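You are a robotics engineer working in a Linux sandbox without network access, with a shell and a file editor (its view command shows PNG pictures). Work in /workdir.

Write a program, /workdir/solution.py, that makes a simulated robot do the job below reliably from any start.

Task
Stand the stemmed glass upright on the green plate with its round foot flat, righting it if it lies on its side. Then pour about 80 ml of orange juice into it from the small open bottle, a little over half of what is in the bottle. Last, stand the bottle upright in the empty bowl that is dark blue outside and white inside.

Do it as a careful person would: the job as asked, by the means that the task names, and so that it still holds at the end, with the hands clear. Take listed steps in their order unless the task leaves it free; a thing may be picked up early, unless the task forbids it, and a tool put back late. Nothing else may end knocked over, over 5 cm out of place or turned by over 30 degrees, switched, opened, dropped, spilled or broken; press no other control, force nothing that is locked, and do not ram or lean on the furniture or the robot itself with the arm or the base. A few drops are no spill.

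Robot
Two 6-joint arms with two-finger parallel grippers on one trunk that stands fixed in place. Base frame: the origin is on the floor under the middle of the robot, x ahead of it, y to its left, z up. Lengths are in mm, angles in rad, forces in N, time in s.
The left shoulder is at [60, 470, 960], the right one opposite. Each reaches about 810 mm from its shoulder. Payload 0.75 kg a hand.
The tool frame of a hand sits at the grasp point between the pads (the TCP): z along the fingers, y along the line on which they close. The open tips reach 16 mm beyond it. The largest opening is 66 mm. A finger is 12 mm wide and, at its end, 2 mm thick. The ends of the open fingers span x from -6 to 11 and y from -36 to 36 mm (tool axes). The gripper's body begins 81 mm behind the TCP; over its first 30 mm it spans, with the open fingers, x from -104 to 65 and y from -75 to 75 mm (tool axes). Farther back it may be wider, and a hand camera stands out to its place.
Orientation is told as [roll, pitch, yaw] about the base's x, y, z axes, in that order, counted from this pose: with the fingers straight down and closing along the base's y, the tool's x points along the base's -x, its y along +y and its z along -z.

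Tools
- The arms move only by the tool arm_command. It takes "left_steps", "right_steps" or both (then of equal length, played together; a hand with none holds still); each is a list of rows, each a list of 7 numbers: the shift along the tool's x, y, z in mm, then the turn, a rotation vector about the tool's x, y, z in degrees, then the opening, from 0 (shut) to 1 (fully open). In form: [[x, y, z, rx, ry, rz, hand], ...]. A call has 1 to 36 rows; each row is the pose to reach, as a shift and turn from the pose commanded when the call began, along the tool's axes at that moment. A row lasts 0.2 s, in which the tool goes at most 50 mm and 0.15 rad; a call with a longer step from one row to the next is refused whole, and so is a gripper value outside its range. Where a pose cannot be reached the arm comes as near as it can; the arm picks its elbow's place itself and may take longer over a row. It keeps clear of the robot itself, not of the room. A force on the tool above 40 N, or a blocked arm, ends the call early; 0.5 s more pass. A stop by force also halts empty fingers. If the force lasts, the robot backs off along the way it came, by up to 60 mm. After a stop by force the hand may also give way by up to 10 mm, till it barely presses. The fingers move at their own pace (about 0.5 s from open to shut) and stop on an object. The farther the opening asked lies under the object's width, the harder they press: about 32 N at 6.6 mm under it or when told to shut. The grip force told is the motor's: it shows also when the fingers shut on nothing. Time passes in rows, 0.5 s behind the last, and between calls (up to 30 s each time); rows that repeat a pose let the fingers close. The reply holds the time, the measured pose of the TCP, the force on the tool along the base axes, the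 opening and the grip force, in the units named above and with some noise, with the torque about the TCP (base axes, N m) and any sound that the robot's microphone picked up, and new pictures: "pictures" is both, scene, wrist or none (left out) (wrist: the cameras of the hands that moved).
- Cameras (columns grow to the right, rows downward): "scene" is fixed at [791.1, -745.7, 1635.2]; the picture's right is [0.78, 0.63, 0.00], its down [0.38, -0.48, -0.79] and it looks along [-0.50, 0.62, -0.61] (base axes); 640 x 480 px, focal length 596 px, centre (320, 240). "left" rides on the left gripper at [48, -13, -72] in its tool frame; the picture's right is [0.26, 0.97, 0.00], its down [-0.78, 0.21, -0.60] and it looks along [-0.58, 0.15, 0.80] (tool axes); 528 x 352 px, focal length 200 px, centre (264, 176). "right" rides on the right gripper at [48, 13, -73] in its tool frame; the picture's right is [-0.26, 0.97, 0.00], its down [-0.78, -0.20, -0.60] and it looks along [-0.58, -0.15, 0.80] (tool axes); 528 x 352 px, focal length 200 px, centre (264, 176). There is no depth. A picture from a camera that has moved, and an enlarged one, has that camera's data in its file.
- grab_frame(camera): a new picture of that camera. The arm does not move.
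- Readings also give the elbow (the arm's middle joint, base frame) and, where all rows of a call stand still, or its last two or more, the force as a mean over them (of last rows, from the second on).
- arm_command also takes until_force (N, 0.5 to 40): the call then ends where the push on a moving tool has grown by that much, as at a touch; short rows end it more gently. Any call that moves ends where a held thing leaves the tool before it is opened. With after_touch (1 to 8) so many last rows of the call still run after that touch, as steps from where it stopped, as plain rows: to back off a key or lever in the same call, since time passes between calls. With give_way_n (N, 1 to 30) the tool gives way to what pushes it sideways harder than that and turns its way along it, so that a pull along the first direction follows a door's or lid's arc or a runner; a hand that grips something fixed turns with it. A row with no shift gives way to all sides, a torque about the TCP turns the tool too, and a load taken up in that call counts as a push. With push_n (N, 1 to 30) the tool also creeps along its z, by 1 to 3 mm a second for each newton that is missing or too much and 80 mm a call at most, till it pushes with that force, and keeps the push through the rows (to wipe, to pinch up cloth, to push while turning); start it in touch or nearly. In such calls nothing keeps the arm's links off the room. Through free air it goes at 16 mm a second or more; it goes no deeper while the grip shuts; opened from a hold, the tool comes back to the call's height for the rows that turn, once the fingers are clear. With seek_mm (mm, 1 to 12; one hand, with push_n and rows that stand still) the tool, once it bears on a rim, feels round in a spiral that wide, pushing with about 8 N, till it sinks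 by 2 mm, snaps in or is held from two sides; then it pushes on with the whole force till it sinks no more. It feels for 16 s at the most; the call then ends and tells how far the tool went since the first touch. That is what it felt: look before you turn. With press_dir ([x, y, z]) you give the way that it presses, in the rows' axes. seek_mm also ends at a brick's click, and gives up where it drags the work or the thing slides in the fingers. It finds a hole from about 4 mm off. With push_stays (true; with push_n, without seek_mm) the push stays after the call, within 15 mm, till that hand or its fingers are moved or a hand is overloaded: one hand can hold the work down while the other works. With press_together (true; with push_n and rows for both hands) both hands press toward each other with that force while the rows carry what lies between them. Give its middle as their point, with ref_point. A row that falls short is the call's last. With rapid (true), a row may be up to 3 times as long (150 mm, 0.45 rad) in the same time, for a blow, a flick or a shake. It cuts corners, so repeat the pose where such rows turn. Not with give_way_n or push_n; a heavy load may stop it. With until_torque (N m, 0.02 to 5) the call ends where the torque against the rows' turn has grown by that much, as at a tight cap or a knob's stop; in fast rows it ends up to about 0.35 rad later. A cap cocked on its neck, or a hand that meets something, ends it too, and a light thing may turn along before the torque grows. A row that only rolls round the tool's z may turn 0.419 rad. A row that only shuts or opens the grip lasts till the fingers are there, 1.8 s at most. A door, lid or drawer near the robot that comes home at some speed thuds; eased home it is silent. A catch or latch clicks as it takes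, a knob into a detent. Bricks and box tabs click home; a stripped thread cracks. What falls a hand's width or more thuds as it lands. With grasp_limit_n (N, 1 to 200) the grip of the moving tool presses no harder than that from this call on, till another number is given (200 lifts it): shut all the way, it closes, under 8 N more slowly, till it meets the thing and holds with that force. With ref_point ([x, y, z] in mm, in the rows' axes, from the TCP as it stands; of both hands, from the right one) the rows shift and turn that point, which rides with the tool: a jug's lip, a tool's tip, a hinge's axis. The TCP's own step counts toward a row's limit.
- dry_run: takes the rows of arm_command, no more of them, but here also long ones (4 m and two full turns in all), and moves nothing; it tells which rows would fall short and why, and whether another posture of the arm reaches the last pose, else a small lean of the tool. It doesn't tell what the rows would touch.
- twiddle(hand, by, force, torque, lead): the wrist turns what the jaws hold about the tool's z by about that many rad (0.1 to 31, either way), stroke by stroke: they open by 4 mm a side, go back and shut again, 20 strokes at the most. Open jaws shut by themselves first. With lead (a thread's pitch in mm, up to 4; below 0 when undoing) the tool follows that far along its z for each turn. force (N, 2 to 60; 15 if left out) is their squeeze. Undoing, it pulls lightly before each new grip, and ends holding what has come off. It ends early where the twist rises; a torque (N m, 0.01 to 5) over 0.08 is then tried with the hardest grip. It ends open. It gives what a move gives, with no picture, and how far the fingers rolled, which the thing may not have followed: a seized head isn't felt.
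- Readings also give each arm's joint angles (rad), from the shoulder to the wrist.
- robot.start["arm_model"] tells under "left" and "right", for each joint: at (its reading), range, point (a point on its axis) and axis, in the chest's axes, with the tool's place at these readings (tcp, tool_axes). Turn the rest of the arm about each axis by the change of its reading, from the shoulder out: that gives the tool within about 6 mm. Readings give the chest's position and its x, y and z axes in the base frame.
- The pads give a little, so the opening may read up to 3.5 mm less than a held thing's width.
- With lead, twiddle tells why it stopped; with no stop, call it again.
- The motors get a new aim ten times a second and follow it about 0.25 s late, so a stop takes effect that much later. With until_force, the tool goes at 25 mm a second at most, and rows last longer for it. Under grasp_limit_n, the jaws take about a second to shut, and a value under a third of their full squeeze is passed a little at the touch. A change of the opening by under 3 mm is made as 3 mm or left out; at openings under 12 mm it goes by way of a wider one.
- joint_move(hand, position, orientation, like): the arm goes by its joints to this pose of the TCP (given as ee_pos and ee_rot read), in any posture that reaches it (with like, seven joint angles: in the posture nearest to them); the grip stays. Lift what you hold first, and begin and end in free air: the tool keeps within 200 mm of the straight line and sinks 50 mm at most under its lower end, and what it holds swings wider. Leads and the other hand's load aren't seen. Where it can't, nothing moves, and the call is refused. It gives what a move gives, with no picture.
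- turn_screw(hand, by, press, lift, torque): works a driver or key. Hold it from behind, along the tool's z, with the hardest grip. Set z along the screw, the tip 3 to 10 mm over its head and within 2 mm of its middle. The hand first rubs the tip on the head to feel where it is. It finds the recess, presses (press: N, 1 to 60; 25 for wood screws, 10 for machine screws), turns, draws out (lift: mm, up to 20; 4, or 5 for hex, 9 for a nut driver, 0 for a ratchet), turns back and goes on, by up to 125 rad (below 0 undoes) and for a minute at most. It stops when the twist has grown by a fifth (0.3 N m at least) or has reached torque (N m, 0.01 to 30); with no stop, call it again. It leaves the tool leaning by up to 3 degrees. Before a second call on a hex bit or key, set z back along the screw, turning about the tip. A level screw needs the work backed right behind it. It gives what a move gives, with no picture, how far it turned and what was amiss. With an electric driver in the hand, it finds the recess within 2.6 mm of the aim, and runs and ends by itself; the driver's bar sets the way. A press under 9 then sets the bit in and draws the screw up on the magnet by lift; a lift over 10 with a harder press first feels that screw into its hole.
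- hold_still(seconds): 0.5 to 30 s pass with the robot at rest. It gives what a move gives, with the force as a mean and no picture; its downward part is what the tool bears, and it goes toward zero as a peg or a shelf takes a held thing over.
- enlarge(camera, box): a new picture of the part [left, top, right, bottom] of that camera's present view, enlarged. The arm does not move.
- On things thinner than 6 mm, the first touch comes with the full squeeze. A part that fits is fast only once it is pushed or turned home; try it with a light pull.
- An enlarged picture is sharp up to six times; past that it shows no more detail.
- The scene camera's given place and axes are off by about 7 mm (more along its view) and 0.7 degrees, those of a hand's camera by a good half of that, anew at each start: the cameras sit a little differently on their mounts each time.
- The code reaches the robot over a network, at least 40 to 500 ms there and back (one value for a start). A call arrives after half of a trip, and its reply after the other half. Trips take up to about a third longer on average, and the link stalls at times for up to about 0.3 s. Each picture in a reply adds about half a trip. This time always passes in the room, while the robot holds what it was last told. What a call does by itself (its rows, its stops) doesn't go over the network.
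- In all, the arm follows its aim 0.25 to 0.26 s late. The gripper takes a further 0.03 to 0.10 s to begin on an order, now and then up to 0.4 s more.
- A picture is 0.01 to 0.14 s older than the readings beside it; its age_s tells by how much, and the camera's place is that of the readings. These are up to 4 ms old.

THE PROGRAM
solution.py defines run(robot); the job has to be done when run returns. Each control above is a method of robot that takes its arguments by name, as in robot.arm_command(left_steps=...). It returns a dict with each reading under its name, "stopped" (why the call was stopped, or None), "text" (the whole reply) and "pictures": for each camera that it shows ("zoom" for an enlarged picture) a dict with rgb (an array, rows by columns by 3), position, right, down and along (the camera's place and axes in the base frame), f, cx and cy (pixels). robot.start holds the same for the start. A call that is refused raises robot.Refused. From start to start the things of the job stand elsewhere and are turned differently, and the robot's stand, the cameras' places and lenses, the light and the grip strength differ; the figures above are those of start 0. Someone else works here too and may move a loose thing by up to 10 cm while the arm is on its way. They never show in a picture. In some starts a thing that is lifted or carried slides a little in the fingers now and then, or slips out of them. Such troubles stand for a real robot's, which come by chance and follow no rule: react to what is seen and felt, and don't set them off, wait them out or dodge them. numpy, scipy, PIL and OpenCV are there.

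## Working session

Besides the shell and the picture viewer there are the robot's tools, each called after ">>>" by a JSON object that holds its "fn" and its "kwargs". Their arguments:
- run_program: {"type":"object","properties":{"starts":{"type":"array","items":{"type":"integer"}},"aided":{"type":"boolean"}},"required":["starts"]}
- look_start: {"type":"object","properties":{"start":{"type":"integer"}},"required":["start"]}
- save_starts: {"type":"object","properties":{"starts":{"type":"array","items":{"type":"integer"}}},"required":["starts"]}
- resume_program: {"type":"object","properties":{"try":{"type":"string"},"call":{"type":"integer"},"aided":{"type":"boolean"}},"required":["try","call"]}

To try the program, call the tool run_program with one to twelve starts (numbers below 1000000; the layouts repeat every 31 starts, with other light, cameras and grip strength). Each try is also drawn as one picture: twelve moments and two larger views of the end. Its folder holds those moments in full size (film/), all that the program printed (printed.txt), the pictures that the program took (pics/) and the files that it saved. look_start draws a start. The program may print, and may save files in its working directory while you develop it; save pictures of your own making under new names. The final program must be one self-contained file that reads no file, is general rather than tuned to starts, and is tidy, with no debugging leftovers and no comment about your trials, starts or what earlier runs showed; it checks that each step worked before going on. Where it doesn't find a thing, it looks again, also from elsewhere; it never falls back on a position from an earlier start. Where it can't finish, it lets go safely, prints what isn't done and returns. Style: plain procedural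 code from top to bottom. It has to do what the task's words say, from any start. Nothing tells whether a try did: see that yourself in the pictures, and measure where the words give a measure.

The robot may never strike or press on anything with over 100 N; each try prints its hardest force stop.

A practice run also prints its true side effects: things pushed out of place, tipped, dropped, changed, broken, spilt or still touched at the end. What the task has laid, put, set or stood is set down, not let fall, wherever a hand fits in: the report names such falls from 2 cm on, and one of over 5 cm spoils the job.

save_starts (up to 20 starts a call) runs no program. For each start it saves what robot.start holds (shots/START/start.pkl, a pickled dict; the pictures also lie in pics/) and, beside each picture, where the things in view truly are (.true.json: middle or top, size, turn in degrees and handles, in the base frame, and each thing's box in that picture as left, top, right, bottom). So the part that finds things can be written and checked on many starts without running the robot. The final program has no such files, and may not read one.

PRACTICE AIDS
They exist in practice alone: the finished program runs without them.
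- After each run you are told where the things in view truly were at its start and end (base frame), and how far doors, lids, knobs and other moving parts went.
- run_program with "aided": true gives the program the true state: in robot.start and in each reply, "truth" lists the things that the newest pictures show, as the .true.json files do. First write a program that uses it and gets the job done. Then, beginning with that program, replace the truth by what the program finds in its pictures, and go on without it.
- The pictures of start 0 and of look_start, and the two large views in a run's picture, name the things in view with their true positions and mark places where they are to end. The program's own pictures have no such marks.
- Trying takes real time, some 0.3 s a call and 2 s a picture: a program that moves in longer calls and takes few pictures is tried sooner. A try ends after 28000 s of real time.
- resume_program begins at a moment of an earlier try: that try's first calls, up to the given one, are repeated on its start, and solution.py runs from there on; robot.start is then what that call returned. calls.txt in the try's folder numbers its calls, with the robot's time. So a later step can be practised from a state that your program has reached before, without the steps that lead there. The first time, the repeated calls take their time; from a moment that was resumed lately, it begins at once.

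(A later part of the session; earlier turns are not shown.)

```bash
cd /workdir; cat src/b_vision.py
```

```text
# ---------------------------------------------------------------- pictures

def axes_of(picture):
    return np.column_stack([picture["right"], picture["down"], picture["along"]])


def camera_of(picture):
    return np.array(picture["position"], float), axes_of(picture)


def seen_from(picture, camera):
    """The same picture with another pose of its camera."""
    return dict(picture, position=camera[0], right=camera[1][:, 0], down=camera[1][:, 1], along=camera[1][:, 2])


def sight_axes(picture, point):
    """The level way along the line of sight to a point, the one across it, and the vertical."""
    return yawed(azimuth_of(point - picture["position"]))


def project(picture, points):
    local = (points - picture["position"]) @ axes_of(picture)
    return local[..., :2] / np.maximum(local[..., 2:], 1.0) * picture["f"] + [picture["cx"] - 0.5, picture["cy"] - 0.5]


def pixels_per_mm(picture, point):
    return picture["f"] / max((point - picture["position"]) @ picture["along"], 1.0)


def in_picture(picture, pixels, margin=2):
    rows, columns = picture["rgb"].shape[:2]
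    return (pixels >= margin).all(-1) & (pixels < [columns - margin, rows - margin]).all(-1)


def sample(image, pixels):
    grid = pixels.reshape(len(pixels), -1, 2).astype(np.float32)
    values = cv2.remap(image, grid, None, cv2.INTER_LINEAR, borderMode=cv2.BORDER_REPLICATE)
    return values.reshape(pixels.shape[:-1] + (-1,))


def log_colours(picture, blur=0.8):
    return np.log(cv2.GaussianBlur(picture["rgb"].astype(np.float32), (0, 0), blur) + 10)


def ramp(values, low, high):
    return np.clip((values - low) / (high - low), 0, 1)


def orangeness(picture):
    """How much each pixel looks like juice. Below the horizon it has to outdo the wooden counter."""
    red, green, blue = cv2.split(log_colours(picture))
    rows, columns = np.indices(red.shape)
    rays = unit(np.dstack([columns - picture["cx"], rows - picture["cy"], np.full(red.shape, picture["f"])]))
    below = ramp(rays @ axes_of(picture)[2], -0.1, -0.3).astype(np.float32)
    hue = ramp(red - green, 0.1 + 0.1 * below, 0.25 + 0.15 * below) * ramp(red - green, 1.25, 1.05)
    return ramp(red - blue, 0.4, 0.65 + 0.95 * below) * hue * ramp(red, 4.15, 4.45)


def greenness(picture):
    red, green, blue = cv2.split(log_colours(picture))
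    return ramp(green - red, -0.12, -0.04) * ramp(2 * green - red - blue, 0.04, 0.14) * ramp(green, 3.7, 4.1)


def whiteness(picture):
    red, green, blue = cv2.split(log_colours(picture))
    return ramp(np.abs(red - blue), 0.6, 0.4) * ramp(2 * green - red - blue, 0.3, 0.2) * ramp(blue, 4.3, 4.8)


# ---------------------------------------------------------------- outlines
# An outline takes the camera's place and the vertical (both in the thing's frame) and the juice
# level. It gives points, their tangents, and how far each point rises with the level.

def ring(radius, height, count):
    a = np.linspace(0, 2 * np.pi, count, endpoint=False)
    out = np.column_stack([np.cos(a), np.sin(a), np.zeros(count)])
    return out * radius + UP * height, np.cross(UP, out), np.zeros(count)


def flanks(eye, low, high, count):
    """The two lines along which a round wall is seen from the side; low and high: radius, height."""
    aside = np.degrees(np.arccos(min(low[0] / max(np.hypot(*eye[:2]), 1e-6), 1.0)))
    points = [heading(azimuth_of(eye) + sign * aside) * radius + UP * z
              for sign in (-1, 1) for radius, z in np.linspace(low, high, count)]
    return np.array(points), np.tile(UP, (2 * count, 1)), np.zeros(2 * count)


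def joined(*parts):
    return tuple(np.concatenate(field) for field in zip(*parts))


def glass_parts(eye):
    foot, base, rim = GLASS_RINGS
    return ring(*foot, 48), flanks(eye, *STEM, 14), ring(*base, 60), joined(ring(*rim, 60), flanks(eye, *GLASS_WALL, 6))


def glass_outline(eye, up, level):
    return joined(*glass_parts(eye))


def juice_section(count):
    a = np.linspace(0, 2 * np.pi, count, endpoint=False)
    ray = np.column_stack([np.cos(a), np.sin(a), np.zeros(count)])
    points = JUICE_HALF_WIDTH * ray / (np.abs(ray) ** JUICE_POWER).sum(1, keepdims=True) ** (1 / JUICE_POWER)
    return points, unit(np.sign(ray) * np.abs(ray) ** (JUICE_POWER - 1))


def bottle_section():
    a, b = BOTTLE_HALF_WIDTH, BOTTLE_HALF_WIDTH - BOTTLE_CHAMFER
    side = np.array([(a, y, 0) for y in np.linspace(-b, b, 12)] + [((a + b) / 2, (a + b) / 2, 0)])
    out = np.array([(1, 0, 0)] * 12 + [unit((1, 1, 0))])
    quarters = [yawed(k * 90).T for k in range(4)]
    return np.vstack([side @ q for q in quarters]), np.vstack([out @ q for q in quarters])


def column(eye, section, normals, bevel, tops, rises):
    """What shows of an upright column: its flanks, its top edge, and both edges of the bevel at its base.

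    bevel: how far the floor is set in, its height, and the height at which the wall begins.
    """
    inset, low, high = bevel
    floor, knee, top = section - inset * normals + UP * low, section + UP * high, section + np.outer(tops, UP)
    wall_shows = ((eye - section) * normals).sum(1) > 0
    bevel_shows = ((eye - knee) * (normals * (high - low) - UP * inset)).sum(1) > 0
    from_below = low - eye[2] > 0.05 * np.hypot(*eye[:2])
    edges = ((floor, bevel_shows | (from_below & ~wall_shows), 0.0), (knee, wall_shows, 0.0),
             (top, wall_shows | (eye[2] > tops.mean() + 15), rises))
    parts = [(edge[shows], unit(np.roll(edge, -1, 0) - np.roll(edge, 1, 0))[shows], np.full(shows.sum(), rise))
             for edge, shows, rise in edges]
    aside = np.cross(section - eye, eye)[:, 2] / np.linalg.norm((section - eye)[:, :2], axis=1)
    for i in (aside.argmin(), aside.argmax()):
        parts.append((np.linspace(knee[i], top[i], 20)[2:-2], np.tile(UP, (16, 1)), np.zeros(16)))
    return joined(*parts)


def bottle_outline(eye, up, level):
    """The bottle, about upright, with its juice. From low down its body hides its neck."""
    (wall, wall_normals), (juice, juice_normals) = bottle_section(), juice_section(88)
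    neck = [ring(*BOTTLE_NECK, 30), ring(*BOTTLE_MOUTH, 30)] if eye[2] > BOTTLE_HEIGHT / 2 else []
    return joined(column(eye, wall, wall_normals, (0, 2, 2), np.full(len(wall), BOTTLE_SHOULDER), 0.0),
                  column(eye, juice, juice_normals, JUICE_BEVEL, level - juice @ up / up[2], 1.0), *neck)


def fingers_outline(eye, up, level):
    """The ends of the open fingers as their hand's camera sees them, in the tool's frame."""
    parts = []
    for corners in (FINGER_END, FINGER_END * [1, -1, 1]):
        for a, b, count in zip(corners, corners[1:], (16, 8, 16)):
            parts.append((np.linspace(a, b, count + 2)[1:-1], np.tile(unit(b - a), (count, 1)), np.zeros(count)))
    return joined(*parts)


def traced(picture, outline, pose, level):
    """An outline as a picture would show it: points (base frame), pixels, normals, rise."""
    position, axes = pose
    points, tangents, rise = outline((picture["position"] - position) @ axes, axes[2], level)
    points = position + points @ axes.T
    pixels = project(picture, points)
    along = project(picture, points + 0.1 * tangents @ axes.T) - pixels
    normals = unit(along[:, ::-1] * [-1, 1] + 1e-9)
    seen = in_picture(picture, pixels)
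    return points[seen], pixels[seen], normals[seen], rise[seen], len(seen)


def edge_profiles(image, pixels, normals, reach):
    """The image's values and the strength of edges along an outline, at whole pixels to both sides of it."""
    across = np.arange(-reach - 3, reach + 4)[None, :, None, None] * normals[:, None, None]
    along = np.arange(-3, 4, 1.5)[None, None, :, None] * (normals[:, ::-1] * [-1, 1])[:, None, None]
    values = sample(image, pixels[:, None, None] + across + along).mean(2)
    energy = (np.diff(values, axis=1) ** 2).mean(2)
    weights = (0.07, 0.17, 0.26, 0.26, 0.17, 0.07)
    return values[:, 3:-3], np.sqrt(sum(w * energy[:, k:k + 2 * reach + 1] for k, w in enumerate(weights)))


def fit_outline(picture, image, outline, pose, spread, reach, level=0.0, faint=0.02):
    """Moves a thing till its outline lies on the image's edges.

    Gives pose, level and the share of the outline that has an edge under it.
    """
    position, axes = pose
    sight = sight_axes(picture, position)
    ways = block_diag(sight, sight, 1)
    weight = ways / (np.array(spread, float) * [1, 1, 1, *np.radians([1, 1, 1]), 1]) ** 2 @ ways.T
    pivot = outline(UP * 1e3 + 500, UP, level)[0].mean(0) * UP
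    strayed = np.zeros(7)
    scale = pixels_per_mm(picture, position + axes @ pivot)
    for width in np.geomspace(max(reach * scale, 2.5), 1.5, 14):
        points, pixels, normals, rise, _ = traced(picture, outline, (position, axes), level)
        if len(points) < 12:
            return (position, axes), level, 0.0
        span = int(2 * width) + 1
        offsets = np.arange(-span, span + 1)
        strength = edge_profiles(image, pixels, normals, span)[1]
        peaks = (strength[:, 1:-1] >= strength[:, :-2]) & (strength[:, 1:-1] > strength[:, 2:])
        merit = np.pad(peaks, ((0, 0), (1, 1))) * strength ** 2 / (strength ** 2 + faint ** 2)
        best = np.clip((merit * np.exp(-0.5 * (offsets / width) ** 2)).argmax(1), 1, 2 * span - 1)
        index = np.arange(len(points))
        before, peak, after = (strength[index, best + k] for k in (-1, 0, 1))
        miss = offsets[best] + np.clip(0.5 * (before - after) / np.minimum(before - 2 * peak + after, -1e-9), -1, 1)
        centre = position + axes @ pivot
        slope = np.column_stack([((project(picture, points + 0.01 * e) - pixels) * normals).sum(1) * 100 for e in np.eye(3)])
        jacobian = np.column_stack([slope, np.cross(points - centre, slope), slope @ axes[:, 2] * rise])
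        step = np.zeros(7)
        for softness in (1.0, 0.5, 0.35):
            trust = merit[index, best] / (1 + ((miss - jacobian @ step) / (softness * width + 0.3)) ** 2)
            trust /= (0.5 * width + 0.5) ** 2
            step = np.linalg.solve(jacobian.T * trust @ jacobian + weight, jacobian.T * trust @ miss - weight @ strayed)
        strayed += step
        axes = turn(step[3:6]) @ axes
        position = centre + step[:3] - axes @ pivot
        level += step[6]
    count = traced(picture, outline, (position, axes), level)[4]
    return (position, axes), level, (merit[index, best] * np.exp(-0.5 * (miss / 1.2) ** 2)).sum() / count


# ---------------------------------------------------------------- finding things

def true_mount(picture, tool):
    """A hand camera's pose on its tool, put right by where it shows the ends of the open fingers."""
    mount = compose(inverse(tool), camera_of(picture))
    red = log_colours(picture)[..., 0]
    darkness = ramp(red - np.percentile(red, 20), 0.7, 0.4).astype(np.float32)
    spread = (4, 4, 4, 0.1, 0.1, 0.1, 1)
    fingers, _, match = fit_outline(seen_from(picture, mount), darkness, fingers_outline, UNMOVED, spread, 8, faint=0.08)
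    return compose(inverse(fingers), mount) if match > 0.55 else mount


def edge_directions(picture, blur):
    """Per pixel, the direction across the edges near it, as a vector at the doubled angle.

    What a pixel shares with its wider surroundings, such as the grain of wood, is taken out.
    """
    image = log_colours(picture)
    image -= cv2.GaussianBlur(image, (0, 0), 3)
    gx, gy = (cv2.Sobel(image, cv2.CV_32F, a, 1 - a, scale=1 / 8) for a in (1, 0))
    xx, yy, xy = (cv2.GaussianBlur(v.mean(2), (0, 0), 1.2) for v in (gx * gx, gy * gy, gx * gy))
    field = np.dstack([xx - yy, 2 * xy]) / (xx + yy + 3 * np.median(xx + yy))[..., None]
    return cv2.GaussianBlur(field, (0, 0), blur) - cv2.GaussianBlur(field, (0, 0), 4 * blur)


def offsets_within(radius, step, lifts=(0,)):
    steps = np.arange(-(radius // step), radius // step + 1) * step
    return np.array([(x, y, z) for x in steps for y in steps for z in lifts if np.hypot(x, y) <= radius])


def sample_shifted(picture, image, points, offsets):
    """An image's values at points (base frame), for each of many offsets of them."""
    camera = axes_of(picture)
    local = ((points - picture["position"]) @ camera).astype(np.float32) + (offsets @ camera).astype(np.float32)[:, None]
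    pixels = local[..., :2] / np.maximum(local[..., 2:], 1) * np.float32(picture["f"])
    pixels += np.float32([picture["cx"] - 0.5, picture["cy"] - 0.5])
    return np.concatenate([cv2.remap(image, pixels[i:i + 30000], None, cv2.INTER_LINEAR) for i in range(0, len(pixels), 30000)])


def likeliest(guesses, offsets, grain, score, count):
    """Of all guesses (pose, level) at all offsets, those that score best and differ from each other."""
    found = []
    for pose, level in guesses:
        scores = score(pose, level)
        for _ in range(max(2, count // len(guesses))):
            best = scores.argmax()
            found.append((scores[best], (pose[0] + offsets[best], pose[1]), level))
            scores[np.linalg.norm(offsets - offsets[best], axis=1) < 3 * grain] = -np.inf
    return [f[1:] for f in sorted(found, key=lambda f: -f[0])[:count]]


def edge_agreement(picture, field, outline, pose, level, offsets):
    """How well the picture's edges run along an outline, at each offset."""
    points, tangents, _ = outline((picture["position"] - pose[0]) @ pose[1], pose[1][2], level)
    points, tangents = pose[0] + points[::2] @ pose[1].T, tangents[::2] @ pose[1].T
    along = project(picture, points + 0.1 * tangents) - project(picture, points)
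    doubled = 2 * np.arctan2(along[:, 0], -along[:, 1])
    values = sample_shifted(picture, field, points, offsets)
    return (values[..., 0] @ np.cos(doubled) + values[..., 1] @ np.sin(doubled)) / len(points)


def glass_match(picture, image, pose):
    """How clearly the glass shows at a pose, by its three weakest parts.

    Its edges stand out from what lies beside them, and it looks much the same on both their sides.
    """
    matches = []
    for part in glass_parts((picture["position"] - pose[0]) @ pose[1]):
        _, pixels, normals, _, count = traced(picture, lambda *_: part, pose, 0)
        if len(pixels) == 0:
            matches.append(0.0)
            continue
        values, strength = edge_profiles(image, pixels, normals, 14)
        beside = (strength[:, :10] + strength[:, -10:]).mean(1) / 2 + 0.005
        step = np.sqrt(((values[:, 7:11] - values[:, -11:-7]).mean(1) ** 2).mean(1))
        standing_out = np.clip(np.log(strength[:, 13:16].max(1) / beside + 1e-6) / 0.8, -0.25, 1)
        matches.append((standing_out * ramp(step, 0.4, 0.2)).sum() / count)
    return np.mean(sorted(matches)[:3])


def search_glass(picture, guesses, offsets, grain, spread):
    """Pose, level and match of the glass's best fit, among guesses laid at all offsets."""
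    field = edge_directions(picture, max(grain / 2 * pixels_per_mm(picture, guesses[0][0][0]), 0.8))
    starts = likeliest(guesses, offsets, grain, lambda p, l: edge_agreement(picture, field, glass_outline, p, l, offsets), 16)
    image = log_colours(picture)
    fits = [fit_outline(picture, image, glass_outline, pose, spread, grain, level)[:2] for pose, level in starts]
    return max(((pose, level, glass_match(picture, image, pose)) for pose, level in fits), key=lambda fit: fit[2])


def juice_contrast(picture, colour, pose, level, offsets, margin):
    """How much more orange it is within the juice's silhouette than around it, at each offset."""
    section = juice_section(40)[0]
    body = pose[0] + np.vstack([section + UP * JUICE_BEVEL[1], section + UP * level]) @ pose[1].T
    hull = body[cv2.convexHull(project(picture, body).astype(np.float32), returnPoints=False)[:, 0]]
    hull = np.vstack([hull, hull[:1]])
    way = np.concatenate([[0], np.cumsum(np.linalg.norm(np.diff(project(picture, hull), axis=0), axis=1))])
    edge = np.column_stack([np.interp(np.linspace(0, way[-1], 48, endpoint=False), way, c) for c in hull.T])
    outward = unit(np.cross(np.roll(edge, -1, 0) - np.roll(edge, 1, 0), edge - picture["position"]))
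    outward *= np.sign(((edge - edge.mean(0)) * outward).sum())
    inside = np.vstack([edge - margin * outward, (edge[::4] + edge.mean(0)) / 2])
    means = [sample_shifted(picture, colour, points, offsets).mean(1) for points in (inside, edge + margin * outward)]
    return means[0] - means[1]


def search_bottle(picture, guesses, offsets, grain, spread):
    """Pose, level and match of the bottle's best fit, among guesses laid at all offsets."""
    blur = max(grain / 2 * pixels_per_mm(picture, guesses[0][0][0]), 0.8)
    image, colour, field = log_colours(picture), orangeness(picture), edge_directions(picture, blur)
    blurred = cv2.GaussianBlur(colour, (0, 0), blur)

    def score(pose, level):
        edges = edge_agreement(picture, field, bottle_outline, pose, level, offsets)
        return juice_contrast(picture, blurred, pose, level, offsets, grain) + 1.5 * edges

    fits = []
    for pose, level in likeliest(guesses, offsets, grain, score, 10):
        pose, level, match = fit_outline(picture, image, bottle_outline, pose, spread, grain, level, 0.03)
        fits.append((pose, level, match + juice_contrast(picture, colour, pose, level, np.zeros((1, 3)), 3)[0] / 2))
    return max(fits, key=lambda fit: fit[2])


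def dish_contrast(picture, colour, radius, centres):
    """How much more of a colour there is in a level disc than around it, for each of many centres."""
    inside = np.vstack([ring(radius * share, 0, count)[0] for share, count in ((0.25, 6), (0.55, 12), (0.85, 18))])
    means = [sample_shifted(picture, colour, centres[0] + points, centres - centres[0]).mean(1)
             for points in (inside, ring(radius * 1.25, 0, 24)[0])]
    return means[0] - means[1]


def find_dish(picture, dish, around, within, slack):
    """Pose of the plate or the bowl within some mm of a place, or None. slack: the camera's error in degrees."""
    def outline(*_):
        return ring(*dish.rim, 120)

    (radius, height), colour, image = dish.rim, dish.colour(picture), log_colours(picture)
    standing = (np.array([around[0], around[1], COUNTER]), np.eye(3))
    wide, near = offsets_within(within, radius / 8), offsets_within(36, 4, range(-24, 25, 8))
    spots = likeliest([(standing, 0)], wide, radius / 3, lambda p, _: dish_contrast(picture, colour, radius, p[0] + UP * height + wide), 4)
    best, most = None, 0.0
    for spot, _ in spots:
        if dish_contrast(picture, colour, radius, spot[0][None] + UP * height)[0] < 0.2:
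            continue
        field = edge_directions(picture, max(2 * pixels_per_mm(picture, spot[0]), 0.8))
        starts = likeliest([(spot, 0)], near, 4, lambda p, l: edge_agreement(picture, field, outline, p, l, near), 4)
        for start, reach in [(spot, 18)] + [(start, 6) for start, _ in starts]:
            pose, _, match = fit_outline(picture, image, outline, start, (25, 25, 20, slack, slack, 1, 1), reach, faint=0.05)
            contrast = dish_contrast(picture, colour, radius, pose[0][None] + pose[1][:, 2] * height)[0]
            if contrast > 0.2 and match > 0.45 and contrast * match ** 3 > most:
                best, most = pose, contrast * match ** 3
    return best


# The dishes: their colour inside, radius and height of the rim, height of the floor.
PLATE = SimpleNamespace(name="plate", colour=greenness, rim=(100.0, 19.0), floor=6.0)
BOWL = SimpleNamespace(name="bowl", colour=whiteness, rim=(75.0, 67.0), floor=8.0)

# What is carried: its width in the fingers, its search, the least match of a fit that is believed,
# what a camera tells of it from afar and from near by, and how far off it may be as a hand sets out to take it.
GLASS = SimpleNamespace(name="glass", height=GLASS_HEIGHT, width=2 * STEM[0][0], search=search_glass,
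                        match=0.14, from_afar=ANY_POSE, from_near=ANY_POSE, doubt=36)
BOTTLE = SimpleNamespace(name="bottle", height=BOTTLE_HEIGHT, width=2 * BOTTLE_HALF_WIDTH, search=search_bottle,
                         match=0.42, from_afar=SIDE_ON, from_near=ANY_POSE, doubt=36)

# The bottle once it has been poured from, where a finger or the bowl's rim hides much of the juice.
HALF_HIDDEN = SimpleNamespace(**dict(vars(BOTTLE), match=0.3, from_near=SHIFT_ONLY, doubt=14))
```

```bash
cd /workdir; cat src/c_motion.py
```

```text
# ---------------------------------------------------------------- the arms

class Trouble(Exception):
    """A step did not work."""


def hand_axes(azimuth, dip):
    """Axes of a hand whose fingers point to an azimuth and dip below the level."""
    return Rotation.from_euler("ZY", [azimuth, dip - 90], degrees=True).as_matrix() @ FINGERS_DOWN


def bearing(hand, position):
    return azimuth_of(position - SHOULDERS[hand])


def facing(hand, position, dip):
    """The pose at a position in which the fingers point away from the shoulder."""
    return np.array(position, float), hand_axes(bearing(hand, position), dip)


def in_arm_plane(hand, pose):
    """The pose turned so that the fingers point away from the shoulder; the wrist can't lock there."""
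    return pose[0], yawed(bearing(hand, pose[0]) - azimuth_of(pose[1][:, 2])) @ pose[1]


def drawn_back(pose, distance):
    return pose[0] - pose[1][:, 2] * distance, pose[1]


def raised(pose, height):
    return pose[0] + UP * height, pose[1]


def posture(hand, pose):
    """The seven joint angles for a pose, with the forearm rolled least, or None if out of reach."""
    wrist = drawn_back(pose, HAND_LENGTH)[0] - SHOULDERS[hand]
    span, upper, crook = np.linalg.norm(wrist), np.hypot(*UPPER_ARM), np.arctan2(*UPPER_ARM)
    if not 110 < span < LONGEST_SPAN:
        return None
    waist = np.arctan2(wrist[1], wrist[0])
    shoulder = np.arccos(wrist[2] / span) - np.arccos((upper ** 2 + span ** 2 - FOREARM ** 2) / (2 * upper * span)) - crook
    elbow = np.pi - np.arccos((upper ** 2 + FOREARM ** 2 - span ** 2) / (2 * upper * FOREARM)) + crook
    forearm = turn(UP * waist) @ turn([0, shoulder + elbow - np.pi / 2, 0])
    rest = forearm.T @ pose[1] @ FINGERS_DOWN @ turn([0, np.pi / 2, 0])
    side = -1.0 if rest[2, 0] > 0 else 1.0
    roll, bend = np.arctan2(side * rest[1, 0], -side * rest[2, 0]), side * np.arccos(np.clip(rest[0, 0], -1, 1))
    rest = (turn([roll, 0, 0]) @ turn([0, bend, 0])).T @ rest
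    if not (-1.75 < shoulder < 1.17 and elbow < 3.0 and -1.75 < bend < 2.12):
        return None
    mirror = -1.0 if hand == "left" else 1.0
    return np.array([mirror * waist, shoulder, 0, elbow, mirror * roll, bend, mirror * np.arctan2(rest[2, 1], rest[1, 1])])


def first_in_reach(hand, ways):
    """The first of several ways, each a list of poses, that the arm can take whole."""
    for way in ways:
        if all(posture(hand, pose) is not None for pose in way):
            return way
    raise Trouble(f"a place lies beyond the {hand} arm's reach")


def hand_pose(reading, hand):
    axes = Rotation.from_euler("xyz", reading[hand + "_ee_rot"]).as_matrix() @ FINGERS_DOWN
    return np.array(reading[hand + "_ee_pos"], float), axes


def grip_width(rig, hand):
    return rig.reading[hand + "_grip_width"]


def take_reply(rig, hand, reply, aim):
    """Notes a move's readings and the pose that the arm now aims at."""
    rig.reading, rig.trim[hand], rig.unrest = reply, UNMOVED, max(rig.unrest, 0.7)
    failure = reply["stopped"] or ("out of reach" in reply["text"] and "out of reach")
    rig.aim[hand] = hand_pose(reply, hand) if failure else aim
    if failure:
        raise Trouble(f"the {hand} arm did not get through: {failure}")
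    if hand == rig.holder and grip_width(rig, hand) < 2.5:
        raise Trouble(f"the {rig.thing.name} has slipped out")


def follow(rig, hand, poses):
    """Moves a hand through poses, one every 0.2 s."""
    for first in range(0, len(poses), 36):
        part = poses[first:first + 36]
        steps = [compose(inverse(rig.aim[hand]), pose) for pose in part]
        rows = [[*map(float, shift), *map(float, np.degrees(turn_of(axes))), rig.opening[hand]] for shift, axes in steps]
        take_reply(rig, hand, rig.robot.arm_command(**{hand + "_steps": rows}), part[-1])


def eased(rows):
    """Shares of a way that starts and ends gently and is nowhere faster than that many even rows."""
    count = max(int(np.ceil(rows * np.pi / 2)), 1)
    return [*(0.5 - 0.5 * np.cos(np.pi * np.arange(1, count + 1) / count)), 1.0]


def glide(rig, hand, pose, speed=160.0):
    """Moves the hand's aim along a straight line to a pose."""
    position, axes = rig.aim[hand]
    shift, twist = pose[0] - position, turn_of(pose[1] @ axes.T)
    shares = eased(5 * max(np.linalg.norm(shift), 300 * np.linalg.norm(twist)) / speed)
    follow(rig, hand, [(position + shift * share, turn(twist * share) @ axes) for share in shares])


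def glide_in_reach(rig, hand, poses, speed):
    """Glides to the first of some poses that is in reach, if there is one."""
    for pose in poses:
        if posture(hand, pose) is not None:
            return glide(rig, hand, pose, speed)


def aim_for(rig, hand, pose):
    """The aim that brings the hand's reading to a pose, if it goes on trailing its aim as now.

    It leads by no more than sag and friction explain, so that the hand can't press hard on what it meets.
    """
    position, axes = hand_pose(rig.reading, hand)
    lead = np.clip(rig.aim[hand][0] - position, [-8, -8, 0], [8, 8, 36])
    twist = turn_of(axes.T @ rig.aim[hand][1])
    return pose[0] + lead, pose[1] @ turn(twist * min(1, 0.07 / (np.linalg.norm(twist) + 1e-9)))


def settle(rig, hand, pose, speed=80.0, plane=False, rounds=5):
    """Brings the hand's reading to a pose against the joints' friction, most exactly sideways."""
    for _ in range(rounds):
        shift, axes = compose(inverse(hand_pose(rig.reading, hand)), pose)
        if abs(shift[1]) < 1.5 and np.linalg.norm(shift) < 3.5 and np.linalg.norm(turn_of(axes)) < 0.025:
            return
        aim = aim_for(rig, hand, pose)
        glide(rig, hand, in_arm_plane(hand, aim) if plane else aim, speed)


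def travel(rig, hand, pose):
    """Takes a hand through free air to a pose: by its joints or, where it can't, along a straight line."""
    joints = posture(hand, first_in_reach(hand, [[pose]])[0])
    angles = Rotation.from_matrix(pose[1] @ FINGERS_DOWN).as_euler("xyz")
    try:
        reply = rig.robot.joint_move(hand=hand, position=pose[0].tolist(), orientation=angles.tolist(), like=joints.tolist())
    except rig.robot.Refused:
        return glide(rig, hand, pose)
    rig.unrest = 2.5
    take_reply(rig, hand, reply, pose)


def touch_down(rig, hand, height):
    """Lowers a hand in small steps till what it holds bears on something, at about a height of the hand.

    The touch shows in that the hand stays behind its aim. Friction does the same until it has begun to sink.
    """
    stalled, sinking = 0.0, False
    for _ in range(24):
        before = hand_pose(rig.reading, hand)[0][2]
        glide(rig, hand, raised(rig.aim[hand], -3))
        sunk = before - hand_pose(rig.reading, hand)[0][2]
        stalled, sinking = (0.0, True) if sunk > 2 else (stalled + 3 - sunk, sinking)
        if stalled >= (27 if not sinking else 4.5 if before < height + 6 else 11):
            return
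    raise Trouble("nothing was felt under the thing in the hand")


def rest(rig, hand):
    travel(rig, hand, facing(hand, *RESTING[hand]))


def set_grip(rig, hand, opening):
    rig.opening[hand] = opening
    follow(rig, hand, [rig.aim[hand]] * 4)


def come_to_rest(rig):
    """Waits while the soft arms creep after a move, which their readings don't show."""
    if rig.unrest:
        rig.reading, rig.unrest = rig.robot.hold_still(seconds=rig.unrest), 0.0


def look(rig, camera, middle, radius):
    """A new picture, enlarged to what lies within a radius of a point. The arms first come to rest."""
    view = rig.robot.start["pictures"][camera]
    if camera != "scene":
        come_to_rest(rig)
        view = seen_from(view, compose(rig.trim[camera], compose(hand_pose(rig.reading, camera), rig.mount[camera])))
    circle = ring(radius, 0, 16)[0]
    corners = project(view, middle + np.vstack([np.roll(circle, k, axis=1) for k in range(3)]))
    size = np.array(view["rgb"].shape[1::-1])
    low = np.clip(corners.min(0), 0, size - 60)
    high = np.clip(corners.max(0), low + 60, size)
    picture = rig.robot.enlarge(camera=camera, box=[*map(int, low), *map(int, high)])["pictures"]["zoom"]
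    return seen_from(picture, camera_of(view))
```

```bash
cd /workdir; cat src/d_task.py
```

```text
# ---------------------------------------------------------------- looking

def look_at(rig, camera, thing, pose, margin):
    return look(rig, camera, pose[0] + pose[1][:, 2] * thing.height / 2, 0.58 * thing.height + margin)


def likely_levels(rig, spread):
    """The juice levels that a search begins with."""
    if spread[6] == FIXED:
        return [rig.level]
    levels = (rig.level if rig.full else USUAL_LEVEL) + np.arange(-spread[6], spread[6] + 1, 6)
    return levels[(levels > 10) & (levels < BOTTLE_SHOULDER)]


def note_level(rig, level):
    """Notes the juice level that a view has shown. Till the pouring begins, all views have a vote."""
    rig.levels_seen.append(level)
    rig.level = level if rig.full else np.median(rig.levels_seen)


def see_thing(rig, camera, thing, pose, within, slack=0, spread=ANY_POSE):
    """The pose of the glass or the bottle, which is within some mm of a pose and some degrees of its lean.

    Where the spread leaves the juice's level free, that is noted too.
    """
    picture = look_at(rig, camera, thing, pose, within)
    grain = max(within / 12, 2.0)
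    offsets = offsets_within(within, grain, np.arange(-within, within + 1, grain))
    middle = UP * thing.height / 2
    leans = np.unique(offsets_within(slack, 6) * (np.array(spread[3:6]) > FIXED), axis=0)
    turns = [turn(np.radians(lean) @ sight_axes(picture, pose[0]).T @ pose[1]) for lean in leans]
    guesses = [(compose(pose, (middle - axes @ middle, axes)), level) for axes in turns for level in likely_levels(rig, spread)]
    pose, level, match = thing.search(picture, guesses, offsets, grain, spread)
    if match < thing.match:
        raise Trouble(f"the {thing.name} is not where it was")
    if spread[6] > FIXED:
        note_level(rig, level)
    return pose


def on_counter(position):
    return np.array([position[0], position[1], COUNTER])


def see_dish(rig, hand, dish):
    """Notes and gives the place of the plate or the bowl. As it stands level, it puts the hand's camera right."""
    place = rig.place[dish.name]
    for within in (50, 170):
        pose = find_dish(look(rig, hand, place + UP * dish.rim[1], dish.rim[0] + within), dish, place, within, 5)
        if pose is not None:
            level = (on_counter(pose[0]), swing(pose[1][:, 2], UP) @ pose[1])
            rig.trim[hand] = compose(compose(level, inverse(pose)), rig.trim[hand])
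            rig.place[dish.name] = level[0]
            return level[0]
    raise Trouble(f"the {dish.name} is not where it was")


def watch(rig, hand, place, height=245, azimuth=None):
    """Puts a hand where its camera has a clear view of a place on the counter and of what is over it.

    It looks the way that the arm points or, as nearly as it reaches, toward a given azimuth.
    After a trouble it looks from elsewhere: from higher up, or from farther round to its own side.
    """
    higher, farther_round = ((0, 0), (45, 0), (0, 20), (70, 12))[rig.troubles % 4]
    own = bearing(hand, place)
    wanted = own - farther_round * np.sign(SHOULDERS[hand][1]) if azimuth is None else azimuth
    views = [(a, distance) for a in np.linspace(wanted, own, 10) for distance in range(220, 560, 20)]
    views.sort(key=lambda view: abs(view[0] - wanted) + view[1] / 10)
    ways = ([(place - heading(a) * distance + UP * (height + higher), hand_axes(a, 30 + (5500 + 45 * higher) / distance))]
            for a, distance in views)
    travel(rig, hand, first_in_reach(hand, ways)[0])


def survey(rig, find, name):
    """Seeks a thing all over the counter: by the scene camera, then by the hands' cameras."""
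    found = find("scene", look(rig, "scene", *WORKSPACE))
    for hand, y in (("left", 100), ("right", -200), ("left", 350), ("right", -450)):
        if found is None and hand != rig.holder:
            watch(rig, hand, np.array([500, y, COUNTER]))
            found = find(hand, look(rig, hand, *WORKSPACE))
            rest(rig, hand)
    if found is None:
        raise Trouble(f"the {name} was not found")
    return found


def seek_dish(rig, dish):
    """Notes and gives the place of the plate or the bowl, roughly."""
    def find(camera, picture):
        return find_dish(picture, dish, *WORKSPACE, 2 if camera == "scene" else 5)
    rig.place[dish.name] = on_counter(survey(rig, find, dish.name)[0])
    return rig.place[dish.name]


def bottle_standing(rig, camera, place, within):
    """The pose of the bottle if it stands on the counter or in a dish within some mm of a place, else None."""
    spread = (20, 20, 15, 3, FIXED if camera == "scene" else 3, 8, FIXED if rig.full else 12)
    guesses = [((on_counter(place), yawed(a)), level) for a in range(0, 90, 15) for level in likely_levels(rig, spread)]
    picture = look_at(rig, camera, BOTTLE, guesses[0][0], within)
    bottle, level, match = search_bottle(picture, guesses, offsets_within(within, 4, range(-24, 25, 8)), 4, spread)
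    if match < BOTTLE.match + 0.1:
        return None
    note_level(rig, level)
    return bottle


def seek_bottle(rig):
    """The pose of the standing bottle, roughly."""
    def find(camera, picture):
        colour, offsets = orangeness(picture), offsets_within(WORKSPACE[1], 6)
        guess = ((WORKSPACE[0], np.eye(3)), rig.level)
        for (place, _), _ in likeliest([guess], offsets, 15, lambda p, l: juice_contrast(picture, colour, p, l, offsets, 6), 4):
            bottle = bottle_standing(rig, camera, place, 30)
            if bottle is not None:
                return bottle
    return survey(rig, find, "bottle")


def seek_glass(rig):
    """The pose of the glass, roughly. It is faint, so it is sought patch by patch, beginning beside the plate."""
    turns = [np.eye(3)] + [yawed(a) @ turn([0, np.radians(81), 0]) for a in range(0, 360, 10)]
    offsets = offsets_within(130, 4, (-14, 0, 14))
    for camera in ("scene", "right"):
        for patch in sorted(offsets_within(350, 170), key=np.linalg.norm):
            middle = rig.place["plate"] + patch + [0, -150, 52]
            if camera == "right":
                view = drawn_back((middle - [0, 60, 0], hand_axes(90, 92)), 190)
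                if posture("right", view) is None:
                    continue
                travel(rig, "right", view)
            guesses = [((middle - axes[:, 2] * GLASS_HEIGHT / 2 + UP * 28 * axes[2, 2] ** 2, axes), 0) for axes in turns]
            glass, _, match = search_glass(look(rig, camera, middle, 190), guesses, offsets, 4, (20, 20, 20, 5, 5, 5, 1))
            if match > GLASS.match + 0.04:
                return glass
    raise Trouble("the glass was not found")


# ---------------------------------------------------------------- holding

def take(rig, hand, thing, pose, grasp_on, stops):
    """Leads the open fingers round a thing by sight, shuts them, and gives its pose in the hand.

    grasp_on gives the grasp for a pose of the thing. The hand looks from two distances before the
    grasp, and goes on from the second only when it stands truly in line. Because of the joints' play
    it comes to each look from behind, as it does to the grasp.
    """
    grasp = grasp_on(pose)
    for looks, (distance, within) in enumerate([(stops[0], thing.doubt), (stops[1], 20)] + [(stops[1], 14)] * 3):
        stop = drawn_back(grasp, distance)
        if looks < 2:
            glide(rig, hand, stop, 130)
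        else:
            aim = aim_for(rig, hand, stop)
            glide(rig, hand, drawn_back(aim, 25), 130)
            glide(rig, hand, aim, 130)
        settle(rig, hand, stop, rounds=3 if looks else 1)
        pose = see_thing(rig, hand, thing, pose, min(within, thing.doubt), 0, thing.from_near)
        position, axes = grasp_on(pose)
        grasp = position, (axes if looks == 0 or np.linalg.norm(turn_of(axes.T @ grasp[1])) > 0.1 else grasp[1])
        miss = compose(inverse(hand_pose(rig.reading, hand)), drawn_back(grasp, stops[1]))[0]
        if abs(miss[1]) < 4 and np.linalg.norm(miss) < 9:
            break
    else:
        raise Trouble(f"the fingers did not get in line with the {thing.name}")
    settle(rig, hand, grasp, 60)
    held = compose(inverse(hand_pose(rig.reading, hand)), pose)
    set_grip(rig, hand, 0.0)
    if abs(grip_width(rig, hand) - thing.width) > 4.5:
        raise Trouble(f"the fingers did not close on the {thing.name} as they should")
    return between_pads(held)


def between_pads(held):
    """A thing's pose in the hand as the shut fingers leave it: in their middle and square to their pads."""
    dip, grip = angle(held[1][:, 2], UP) - 90, grip_height(held)
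    axes = hand_axes(0, dip).T
    return (held[0] + held[1][:, 2] * grip) * [1, 0, 1] - axes[:, 2] * grip, axes


def held_pose(rig):
    return compose(hand_pose(rig.reading, rig.holder), rig.held)


def grip_height(held):
    """How far up a thing the fingers hold it."""
    return -held[0] @ held[1][:, 2]


def lift(rig, hand, thing, held, height):
    """Lifts what has just been grasped, and notes where it was taken from."""
    rig.holder, rig.thing, rig.held = hand, thing, held
    rig.taken_from = hand_pose(rig.reading, hand)
    glide(rig, hand, raised(rig.aim[hand], height), 110)


def withdraw(rig, hand):
    """Opens a hand without letting it sink, draws it back along its fingers and takes it clear of the counter."""
    if hand == rig.holder:
        rig.holder = None
    rig.opening[hand] = 1.0
    pressing = hand_pose(rig.reading, hand)[0][2] - rig.aim[hand][0][2]
    follow(rig, hand, [raised(rig.aim[hand], max(pressing + 16, 8))] * 5)
    glide_in_reach(rig, hand, [raised(drawn_back(rig.aim[hand], distance), 0.15 * distance) for distance in (120, 90, 60)], 90)
    rest(rig, hand)


def steer(rig, dish, offset, axis, stages, spread):
    """Steers the held thing by the other hand's camera, which watches it and a dish.

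    The thing's base is to come to an offset from the dish's middle and its axis along the given
    one. The stages are heights over that goal, each with the error that may be left there. Gives
    the hand's pose at the goal, and the thing's pose from the hand as that camera tells it.
    """
    hand, watcher = rig.holder, OTHER[rig.holder]
    held, within, slack, stage = rig.held, 60, 12, 0
    for attempt in range(10):
        expected = rig.place[dish.name]
        place = see_dish(rig, watcher, dish)
        if level_distance(place, expected) > (60 if attempt == 0 else 12):
            raise Trouble(f"the {dish.name} has been moved")
        now = hand_pose(rig.reading, hand)
        thing = see_thing(rig, watcher, rig.thing, compose(now, held), within, slack, spread)
        held, within, slack = compose(inverse(now), thing), 24, 6
        righting = swing(thing[1][:, 2], axis)
        goal = in_arm_plane(hand, (place + offset + righting @ (now[0] - thing[0]), righting @ now[1]))
        height, error = stages[stage]
        miss = thing[0] - place - offset - UP * height
        if np.hypot(*miss[:2]) < error and abs(miss[2]) < error + 3 and angle(thing[1][:, 2], axis) < 4.5:
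            stage += 1
        if stage == len(stages):
            return goal, held
        settle(rig, hand, raised(goal, stages[stage][0]), plane=True, rounds=4)
    raise Trouble(f"the {rig.thing.name} did not come to its place by the {dish.name}")


def stand_in(rig, dish, lean=0.0):
    """Stands the held thing in the middle of a dish.

    If it has to come down leaning away from the hand, by lean rad, it is then rocked back onto its foot.
    """
    hand, ahead = rig.holder, heading(bearing(rig.holder, rig.place[dish.name]))
    edge = GLASS_RINGS[0][0] * np.sin(lean)
    stages = ((dish.rim[1] + 10, 9), (0.47 * dish.rim[1], 5))
    axis = UP * np.cos(lean) + ahead * np.sin(lean)
    goal, _ = steer(rig, dish, UP * (dish.floor + edge), axis, stages, rig.thing.from_afar)
    settle(rig, hand, raised(goal, 9), 50, plane=True, rounds=2)
    touch_down(rig, hand, goal[0][2])
    if edge > 2:
        glide(rig, hand, (rig.aim[hand][0] - ahead * grip_height(rig.held) * np.sin(lean) - UP * edge, rig.aim[hand][1]), 20)
    withdraw(rig, hand)


# ---------------------------------------------------------------- the glass

def glass_approach(glass):
    """The grasp on the stem, and the pose from which the hand looks at it first."""
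    axis = glass[1][:, 2]
    stem = glass[0] + axis * GLASS_GRIP
    if angle(axis, UP) < 30:
        grasps = [facing("right", stem, GLASS_DIP)]
    else:
        axes = hand_axes(azimuth_of(axis), angle(axis, UP) + GLASS_DIP)
        grasps = [(stem, turn(axis * np.radians(lean)) @ axes) for lean in (0, 12, -12, 24, -24, 36, -36)]
    ways = ([pose, drawn_back(pose, back), raised(pose, 150)] for back in (140, 100) for pose in grasps)
    return first_in_reach("right", ways)[:2]


def pick_glass(rig):
    """Takes the glass by its stem with the right hand and lifts it."""
    glass = seek_glass(rig)
    travel(rig, "right", glass_approach(glass)[1])
    glass = see_thing(rig, "right", GLASS, glass, 60, 9)
    lift(rig, "right", GLASS, take(rig, "right", GLASS, glass, lambda g: glass_approach(g)[0], (70, 25)), 140)


def glass_on_plate(rig):
    """Whether the left camera sees the glass standing flat on the plate's floor."""
    plate = see_dish(rig, "left", PLATE)
    try:
        glass = see_thing(rig, "left", GLASS, (plate + UP * PLATE.floor, np.eye(3)), 16)
    except Trouble:
        return False
    return level_distance(glass[0], plate) < 14 and angle(glass[1][:, 2], UP) < 4


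def stand_glass(rig):
    """Takes the glass by its stem, rights it and stands it in the middle of the plate."""
    watch(rig, "left", seek_dish(rig, PLATE))
    plate = see_dish(rig, "left", PLATE)
    if rig.holder is None or rig.thing is BOTTLE:
        if rig.thing is not None and glass_on_plate(rig):
            return rest(rig, "left")
        if rig.holder is not None:
            put_back(rig)
            watch(rig, "left", plate)
        pick_glass(rig)
    over = plate + UP * (PLATE.floor + GLASS_GRIP + 85)
    if angle(held_pose(rig)[1][:, 2], UP) > 45:
        glide(rig, "right", facing("right", over + UP * 30, 70))
    travel(rig, "right", facing("right", over, GLASS_DIP))
    axis = see_thing(rig, "left", GLASS, held_pose(rig), 60, 19)[1][:, 2] @ hand_pose(rig.reading, "right")[1]
    rig.held = compose((np.zeros(3), swing(rig.held[1][:, 2], axis)), rig.held)
    dip = angle(axis, UP) - 90
    settle(rig, "right", facing("right", over - UP * 25, max(dip, LEAST_DIP)), plane=True, rounds=1)
    stand_in(rig, PLATE, np.radians(max(LEAST_DIP - dip, 0)))
    if not glass_on_plate(rig):
        raise Trouble("the glass does not stand flat on the plate")
    rest(rig, "left")


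# ---------------------------------------------------------------- the bottle

def squared(bottle, azimuth):
    """The same pose of the square bottle, with its x axis as near to an azimuth as can be."""
    return bottle[0], bottle[1] @ yawed(90 * round((azimuth - azimuth_of(bottle[1][:, 0])) / 90))


def bottle_grasp(bottle, height, dip):
    return compose(bottle, (UP * height, hand_axes(0, dip)))


def carrying_dip(place):
    """The steepest dip with which the left hand can lift the bottle out of the bowl at a place."""
    over = on_counter(place) + UP * (BOWL.rim[1] + CARRY_GRIP + 60)
    dips = [dip for dip in np.arange(CARRY_DIP, 30, -3) if posture("left", facing("left", over, dip)) is not None]
    if not dips:
        raise Trouble("a place lies beyond the left arm's reach")
    return dips[0]


def take_bottle(rig, hand, bottle, height, dip, thing=BOTTLE):
    return take(rig, hand, thing, bottle, lambda pose: bottle_grasp(pose, height, dip), (85, 46))


def pick_bottle(rig):
    """Takes the standing bottle with the left hand, high up by two faces, and lifts it."""
    bottle = seek_bottle(rig)
    bottle, dip = squared(bottle, bearing("left", bottle[0])), carrying_dip(bottle[0])
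    travel(rig, "left", drawn_back(bottle_grasp((on_counter(bottle[0]), bottle[1]), CARRY_GRIP + 20, dip), 140))
    found = bottle_standing(rig, "left", bottle[0], 70)
    if found is None:
        raise Trouble("the bottle is not where it was")
    lift(rig, "left", BOTTLE, take_bottle(rig, "left", squared(found, azimuth_of(bottle[1][:, 0])), CARRY_GRIP, dip), 160)


def mouth_of(bottle):
    return bottle[0] + bottle[1][:, 2] * BOTTLE_HEIGHT


def note_slide(rig):
    """Notes, by the right hand's camera, how the bottle has slid or pivoted between its pads. Gives whether it has."""
    picture = look_at(rig, "right", BOTTLE, held_pose(rig), 20)
    hand = hand_pose(rig.reading, "right")
    pivoted = [compose((hand[0], hand[1] @ turn([0, np.radians(a), 0])), rig.held) for a in range(-18, 19, 6)]
    guesses = [(pose, level) for pose in pivoted for level in likely_levels(rig, BETWEEN_PADS)]
    bottle, _, match = search_bottle(picture, guesses, offsets_within(18, 2)[:, [0, 2, 1]] @ hand[1].T, 2, BETWEEN_PADS)
    held = between_pads(compose(inverse(hand), bottle))
    if match < 0.7 or np.linalg.norm(mouth_of(held) - mouth_of(rig.held)) < 6:
        return False
    rig.held = held
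    return True


def hand_over(rig):
    """Passes the bottle to the right hand, which takes it low by the two free faces.

    Notes that hand's pose, the bottle's as the left arm reads it, and the bottle's in the right hand.
    """
    travel(rig, "left", compose((HANDOVER, yawed(HANDOVER_AZIMUTHS["left"])), inverse(rig.held)))
    bottle = squared(held_pose(rig), HANDOVER_AZIMUTHS["right"])
    travel(rig, "right", drawn_back(bottle_grasp(bottle, POUR_GRIP, POUR_DIP), 130))
    bottle = see_thing(rig, "right", BOTTLE, bottle, 72, 6, POSE_AND_LEVEL)
    held = take_bottle(rig, "right", bottle, POUR_GRIP, POUR_DIP)
    bottle = squared(held_pose(rig), HANDOVER_AZIMUTHS["right"])
    rig.meeting = SimpleNamespace(hand=hand_pose(rig.reading, "right"), bottle=bottle, held=held)
    rig.holder, rig.held = "right", held
    withdraw(rig, "left")
    if note_slide(rig):
        rig.meeting.held = rig.held


def hand_back(rig, dip):
    """Passes the bottle back to the left hand, where the two arms have met before."""
    travel(rig, "right", raised(rig.meeting.hand, 25))
    settle(rig, "right", rig.meeting.hand)
    note_slide(rig)
    shifted = compose(inverse(compose(rig.meeting.hand, rig.meeting.held)), held_pose(rig))
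    bottle = squared(compose(rig.meeting.bottle, shifted), HANDOVER_AZIMUTHS["left"])
    travel(rig, "left", drawn_back(bottle_grasp(bottle, CARRY_GRIP, dip), 130))
    rig.held = take_bottle(rig, "left", bottle, CARRY_GRIP, dip, HALF_HIDDEN)
    rig.holder = "left"
    withdraw(rig, "right")


def put_back(rig):
    """Sets down what a hand holds where it was taken from."""
    rest(rig, OTHER[rig.holder])
    if rig.holder == "right" and rig.thing is BOTTLE:
        hand_back(rig, carrying_dip(rig.taken_from[0]))
    travel(rig, rig.holder, raised(rig.taken_from, 150))
    glide(rig, rig.holder, raised(rig.taken_from, 30), 100)
    touch_down(rig, rig.holder, rig.taken_from[0][2])
    withdraw(rig, rig.holder)


# ---------------------------------------------------------------- pouring

def measure_juice(rig, held):
    """Notes the level in the bottle in the right hand, by the left camera. Takes and gives its pose from the hand."""
    now = hand_pose(rig.reading, "right")
    held = compose(inverse(now), see_thing(rig, "left", BOTTLE, compose(now, held), 24, 0, LEVEL_AT_REST))
    rig.full = rig.full or rig.level
    return held


def poured(rig):
    return max(rig.full - rig.level, 0) * ML_PER_MM


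def pouring_pose(rig):
    """The bottle's pose, from the plate's middle, from which a roll of the level hand tips it over the glass."""
    plate, mouth = rig.place["plate"], mouth_of(rig.held)
    aside = POUR_SHORT - mouth[0]
    azimuth = bearing("right", plate) + np.degrees(np.arcsin(aside / level_distance(plate, SHOULDERS["right"])))
    position = yawed(azimuth) @ [min(-mouth[2], 24), aside, PLATE.floor + GLASS_HEIGHT + POUR_ABOVE]
    return compose((position, hand_axes(azimuth, POUR_DIP)), rig.held)


def tilt_for(rig, millilitres):
    """The bottle's tilt at which some more of its juice runs out."""
    return np.interp(rig.level - millilitres / ML_PER_MM, *SPILLING)


def roll(rig):
    """How far the right hand is read to be rolled over, in degrees."""
    axes = hand_pose(rig.reading, "right")[1]
    return np.degrees(np.arctan2(axes[2, 1], -axes[2, 0]))


def tip(rig, tilt):
    """Rolls the bottle over to a tilt, slowly at the last, lets it run out, and rights it again."""
    upright = rig.aim["right"]
    for goal, speed in ((min(tilt - 5, tilt_for(rig, 0) - 12), 160), (tilt, 18)):
        glide(rig, "right", (upright[0], rig.aim["right"][1] @ yawed(goal - roll(rig))), speed)
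    rig.robot.hold_still(seconds=3)
    glide(rig, "right", upright)


def pour(rig):
    """Pours in small helpings. After each, the level tells how far the bottle truly leant.

    The left camera looks at it a little way back from the glass and from the front, where no finger hides the juice.
    """
    offset, axes = pouring_pose(rig)
    azimuth = azimuth_of(axes[:, 0])
    back = -POUR_BACK * heading(azimuth)
    base = rig.place["plate"] + offset
    travel(rig, "right", compose((base + back + UP * 60, axes), inverse(rig.held)))
    watch(rig, "left", on_counter(base + back / 2), 285, azimuth - 140)
    if not glass_on_plate(rig):
        rig.step = 0
        raise Trouble("the glass no longer stands on the plate")
    goal, tilt = None, None
    for _ in range(12):
        if note_slide(rig) or goal is None:
            offset, axes = pouring_pose(rig)
            goal, held = steer(rig, PLATE, offset + back, axes[:, 2], [(0, 7)], SIDE_ON_AND_LEVEL)
            waiting, plate = rig.aim["right"], rig.place["plate"]
        held = measure_juice(rig, held)
        missing = WANTED_ML - poured(rig)
        if missing < 3:
            rest(rig, "left")
            return glide(rig, "right", raised(rig.aim["right"], 60), 80)
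        if level_distance(see_dish(rig, "left", PLATE), plate) > 12:
            raise Trouble("the plate has been moved")
        helping = 0.0 if tilt is None else min(missing, 0.65 * missing + 5)
        tilt = tilt_for(rig, 0) if tilt is None else tilt + tilt_for(rig, helping) - tilt_for(rig, 0)
        settle(rig, "right", (goal[0] - back, goal[1]), plane=True, rounds=2)
        tip(rig, tilt)
        rig.level -= helping / ML_PER_MM
        glide(rig, "right", waiting, 80)
    raise Trouble("the juice does not run as it should")


def serve_juice(rig):
    if rig.holder is None:
        pick_bottle(rig)
    if rig.holder == "left":
        hand_over(rig)
    pour(rig)


def stand_bottle(rig):
    """Stands the bottle in the middle of the bowl with the left hand."""
    if rig.holder is None:
        pick_bottle(rig)
    bowl = seek_dish(rig, BOWL)
    dip = carrying_dip(bowl)
    if rig.holder == "right":
        hand_back(rig, dip)
    travel(rig, "left", facing("left", bowl + UP * (BOWL.rim[1] + 50 + CARRY_GRIP), dip))
    watch(rig, "right", bowl)
    stand_in(rig, BOWL)
    bowl = see_dish(rig, "right", BOWL)
    guesses = [((bowl + UP * BOWL.floor, yawed(a)), rig.level) for a in range(0, 90, 15)]
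    picture = look_at(rig, "right", BOTTLE, guesses[0][0], 30)
    bottle, _, match = search_bottle(picture, guesses, offsets_within(30, 3), 3, (20, 20, FIXED, 4, FIXED, 8, 3))
    if match < HALF_HIDDEN.match or level_distance(bottle[0], bowl) > 20 or angle(bottle[1][:, 2], UP) > 8:
        raise Trouble("the bottle does not stand upright in the bowl")
    rest(rig, "right")


# ---------------------------------------------------------------- the job

def recover(rig):
    """After a trouble: notes a lost thing and takes the hands away, a held thing raised and the bottle upright."""
    rig.reading = rig.robot.hold_still(seconds=1)
    if rig.holder is not None and grip_width(rig, rig.holder) < 2.5:
        rig.holder = None
    for hand in sorted(HANDS, key=lambda hand: hand == rig.holder):
        try:
            if hand != rig.holder:
                withdraw(rig, hand)
            else:
                position, axes = rig.aim[hand]
                righting = swing(held_pose(rig)[1][:, 2], UP) if rig.thing is BOTTLE else np.eye(3)
                heights = np.linspace(np.clip(COUNTER + 250 - position[2], 0, 150), 0, 8)
                glide_in_reach(rig, hand, [raised((position, righting @ axes), height) for height in heights], 120)
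                rest(rig, hand)
        except Trouble as trouble:
            print(f"While drawing back, {trouble}.")


def run(robot):
    rig = SimpleNamespace(robot=robot, reading=robot.start, aim={}, opening={}, mount={}, trim={},
                          unrest=0.0, holder=None, thing=None, held=None, taken_from=None, meeting=None,
                          step=0, troubles=0, place={}, level=USUAL_LEVEL, levels_seen=[], full=0.0)
    for hand in HANDS:
        rig.aim[hand], rig.opening[hand], rig.trim[hand] = hand_pose(robot.start, hand), 1.0, UNMOVED
        rig.mount[hand] = true_mount(robot.start["pictures"][hand], rig.aim[hand])
    steps = ((stand_glass, "standing the glass on the plate"), (serve_juice, "pouring the juice"),
             (stand_bottle, "standing the bottle in the bowl"))
    for _ in range(TRIES):
        try:
            while rig.step < len(steps):
                steps[rig.step][0](rig)
                rig.step, rig.troubles = rig.step + 1, 0
            print(f"Done: the glass stands on the plate with about {poured(rig):.0f} ml in it, the bottle in the bowl.")
            return
        except Trouble as trouble:
            print(f"While {steps[rig.step][1]}: {trouble}.")
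            rig.troubles += 1
            recover(rig)
    try:
        if rig.holder is not None:
            put_back(rig)
    except Trouble as trouble:
        print(f"The {rig.thing.name} could not be put back: {trouble}.")
    print(f"Not done: {', '.join(name for _, name in steps[rig.step:])}. About {poured(rig):.0f} ml are poured.")
```

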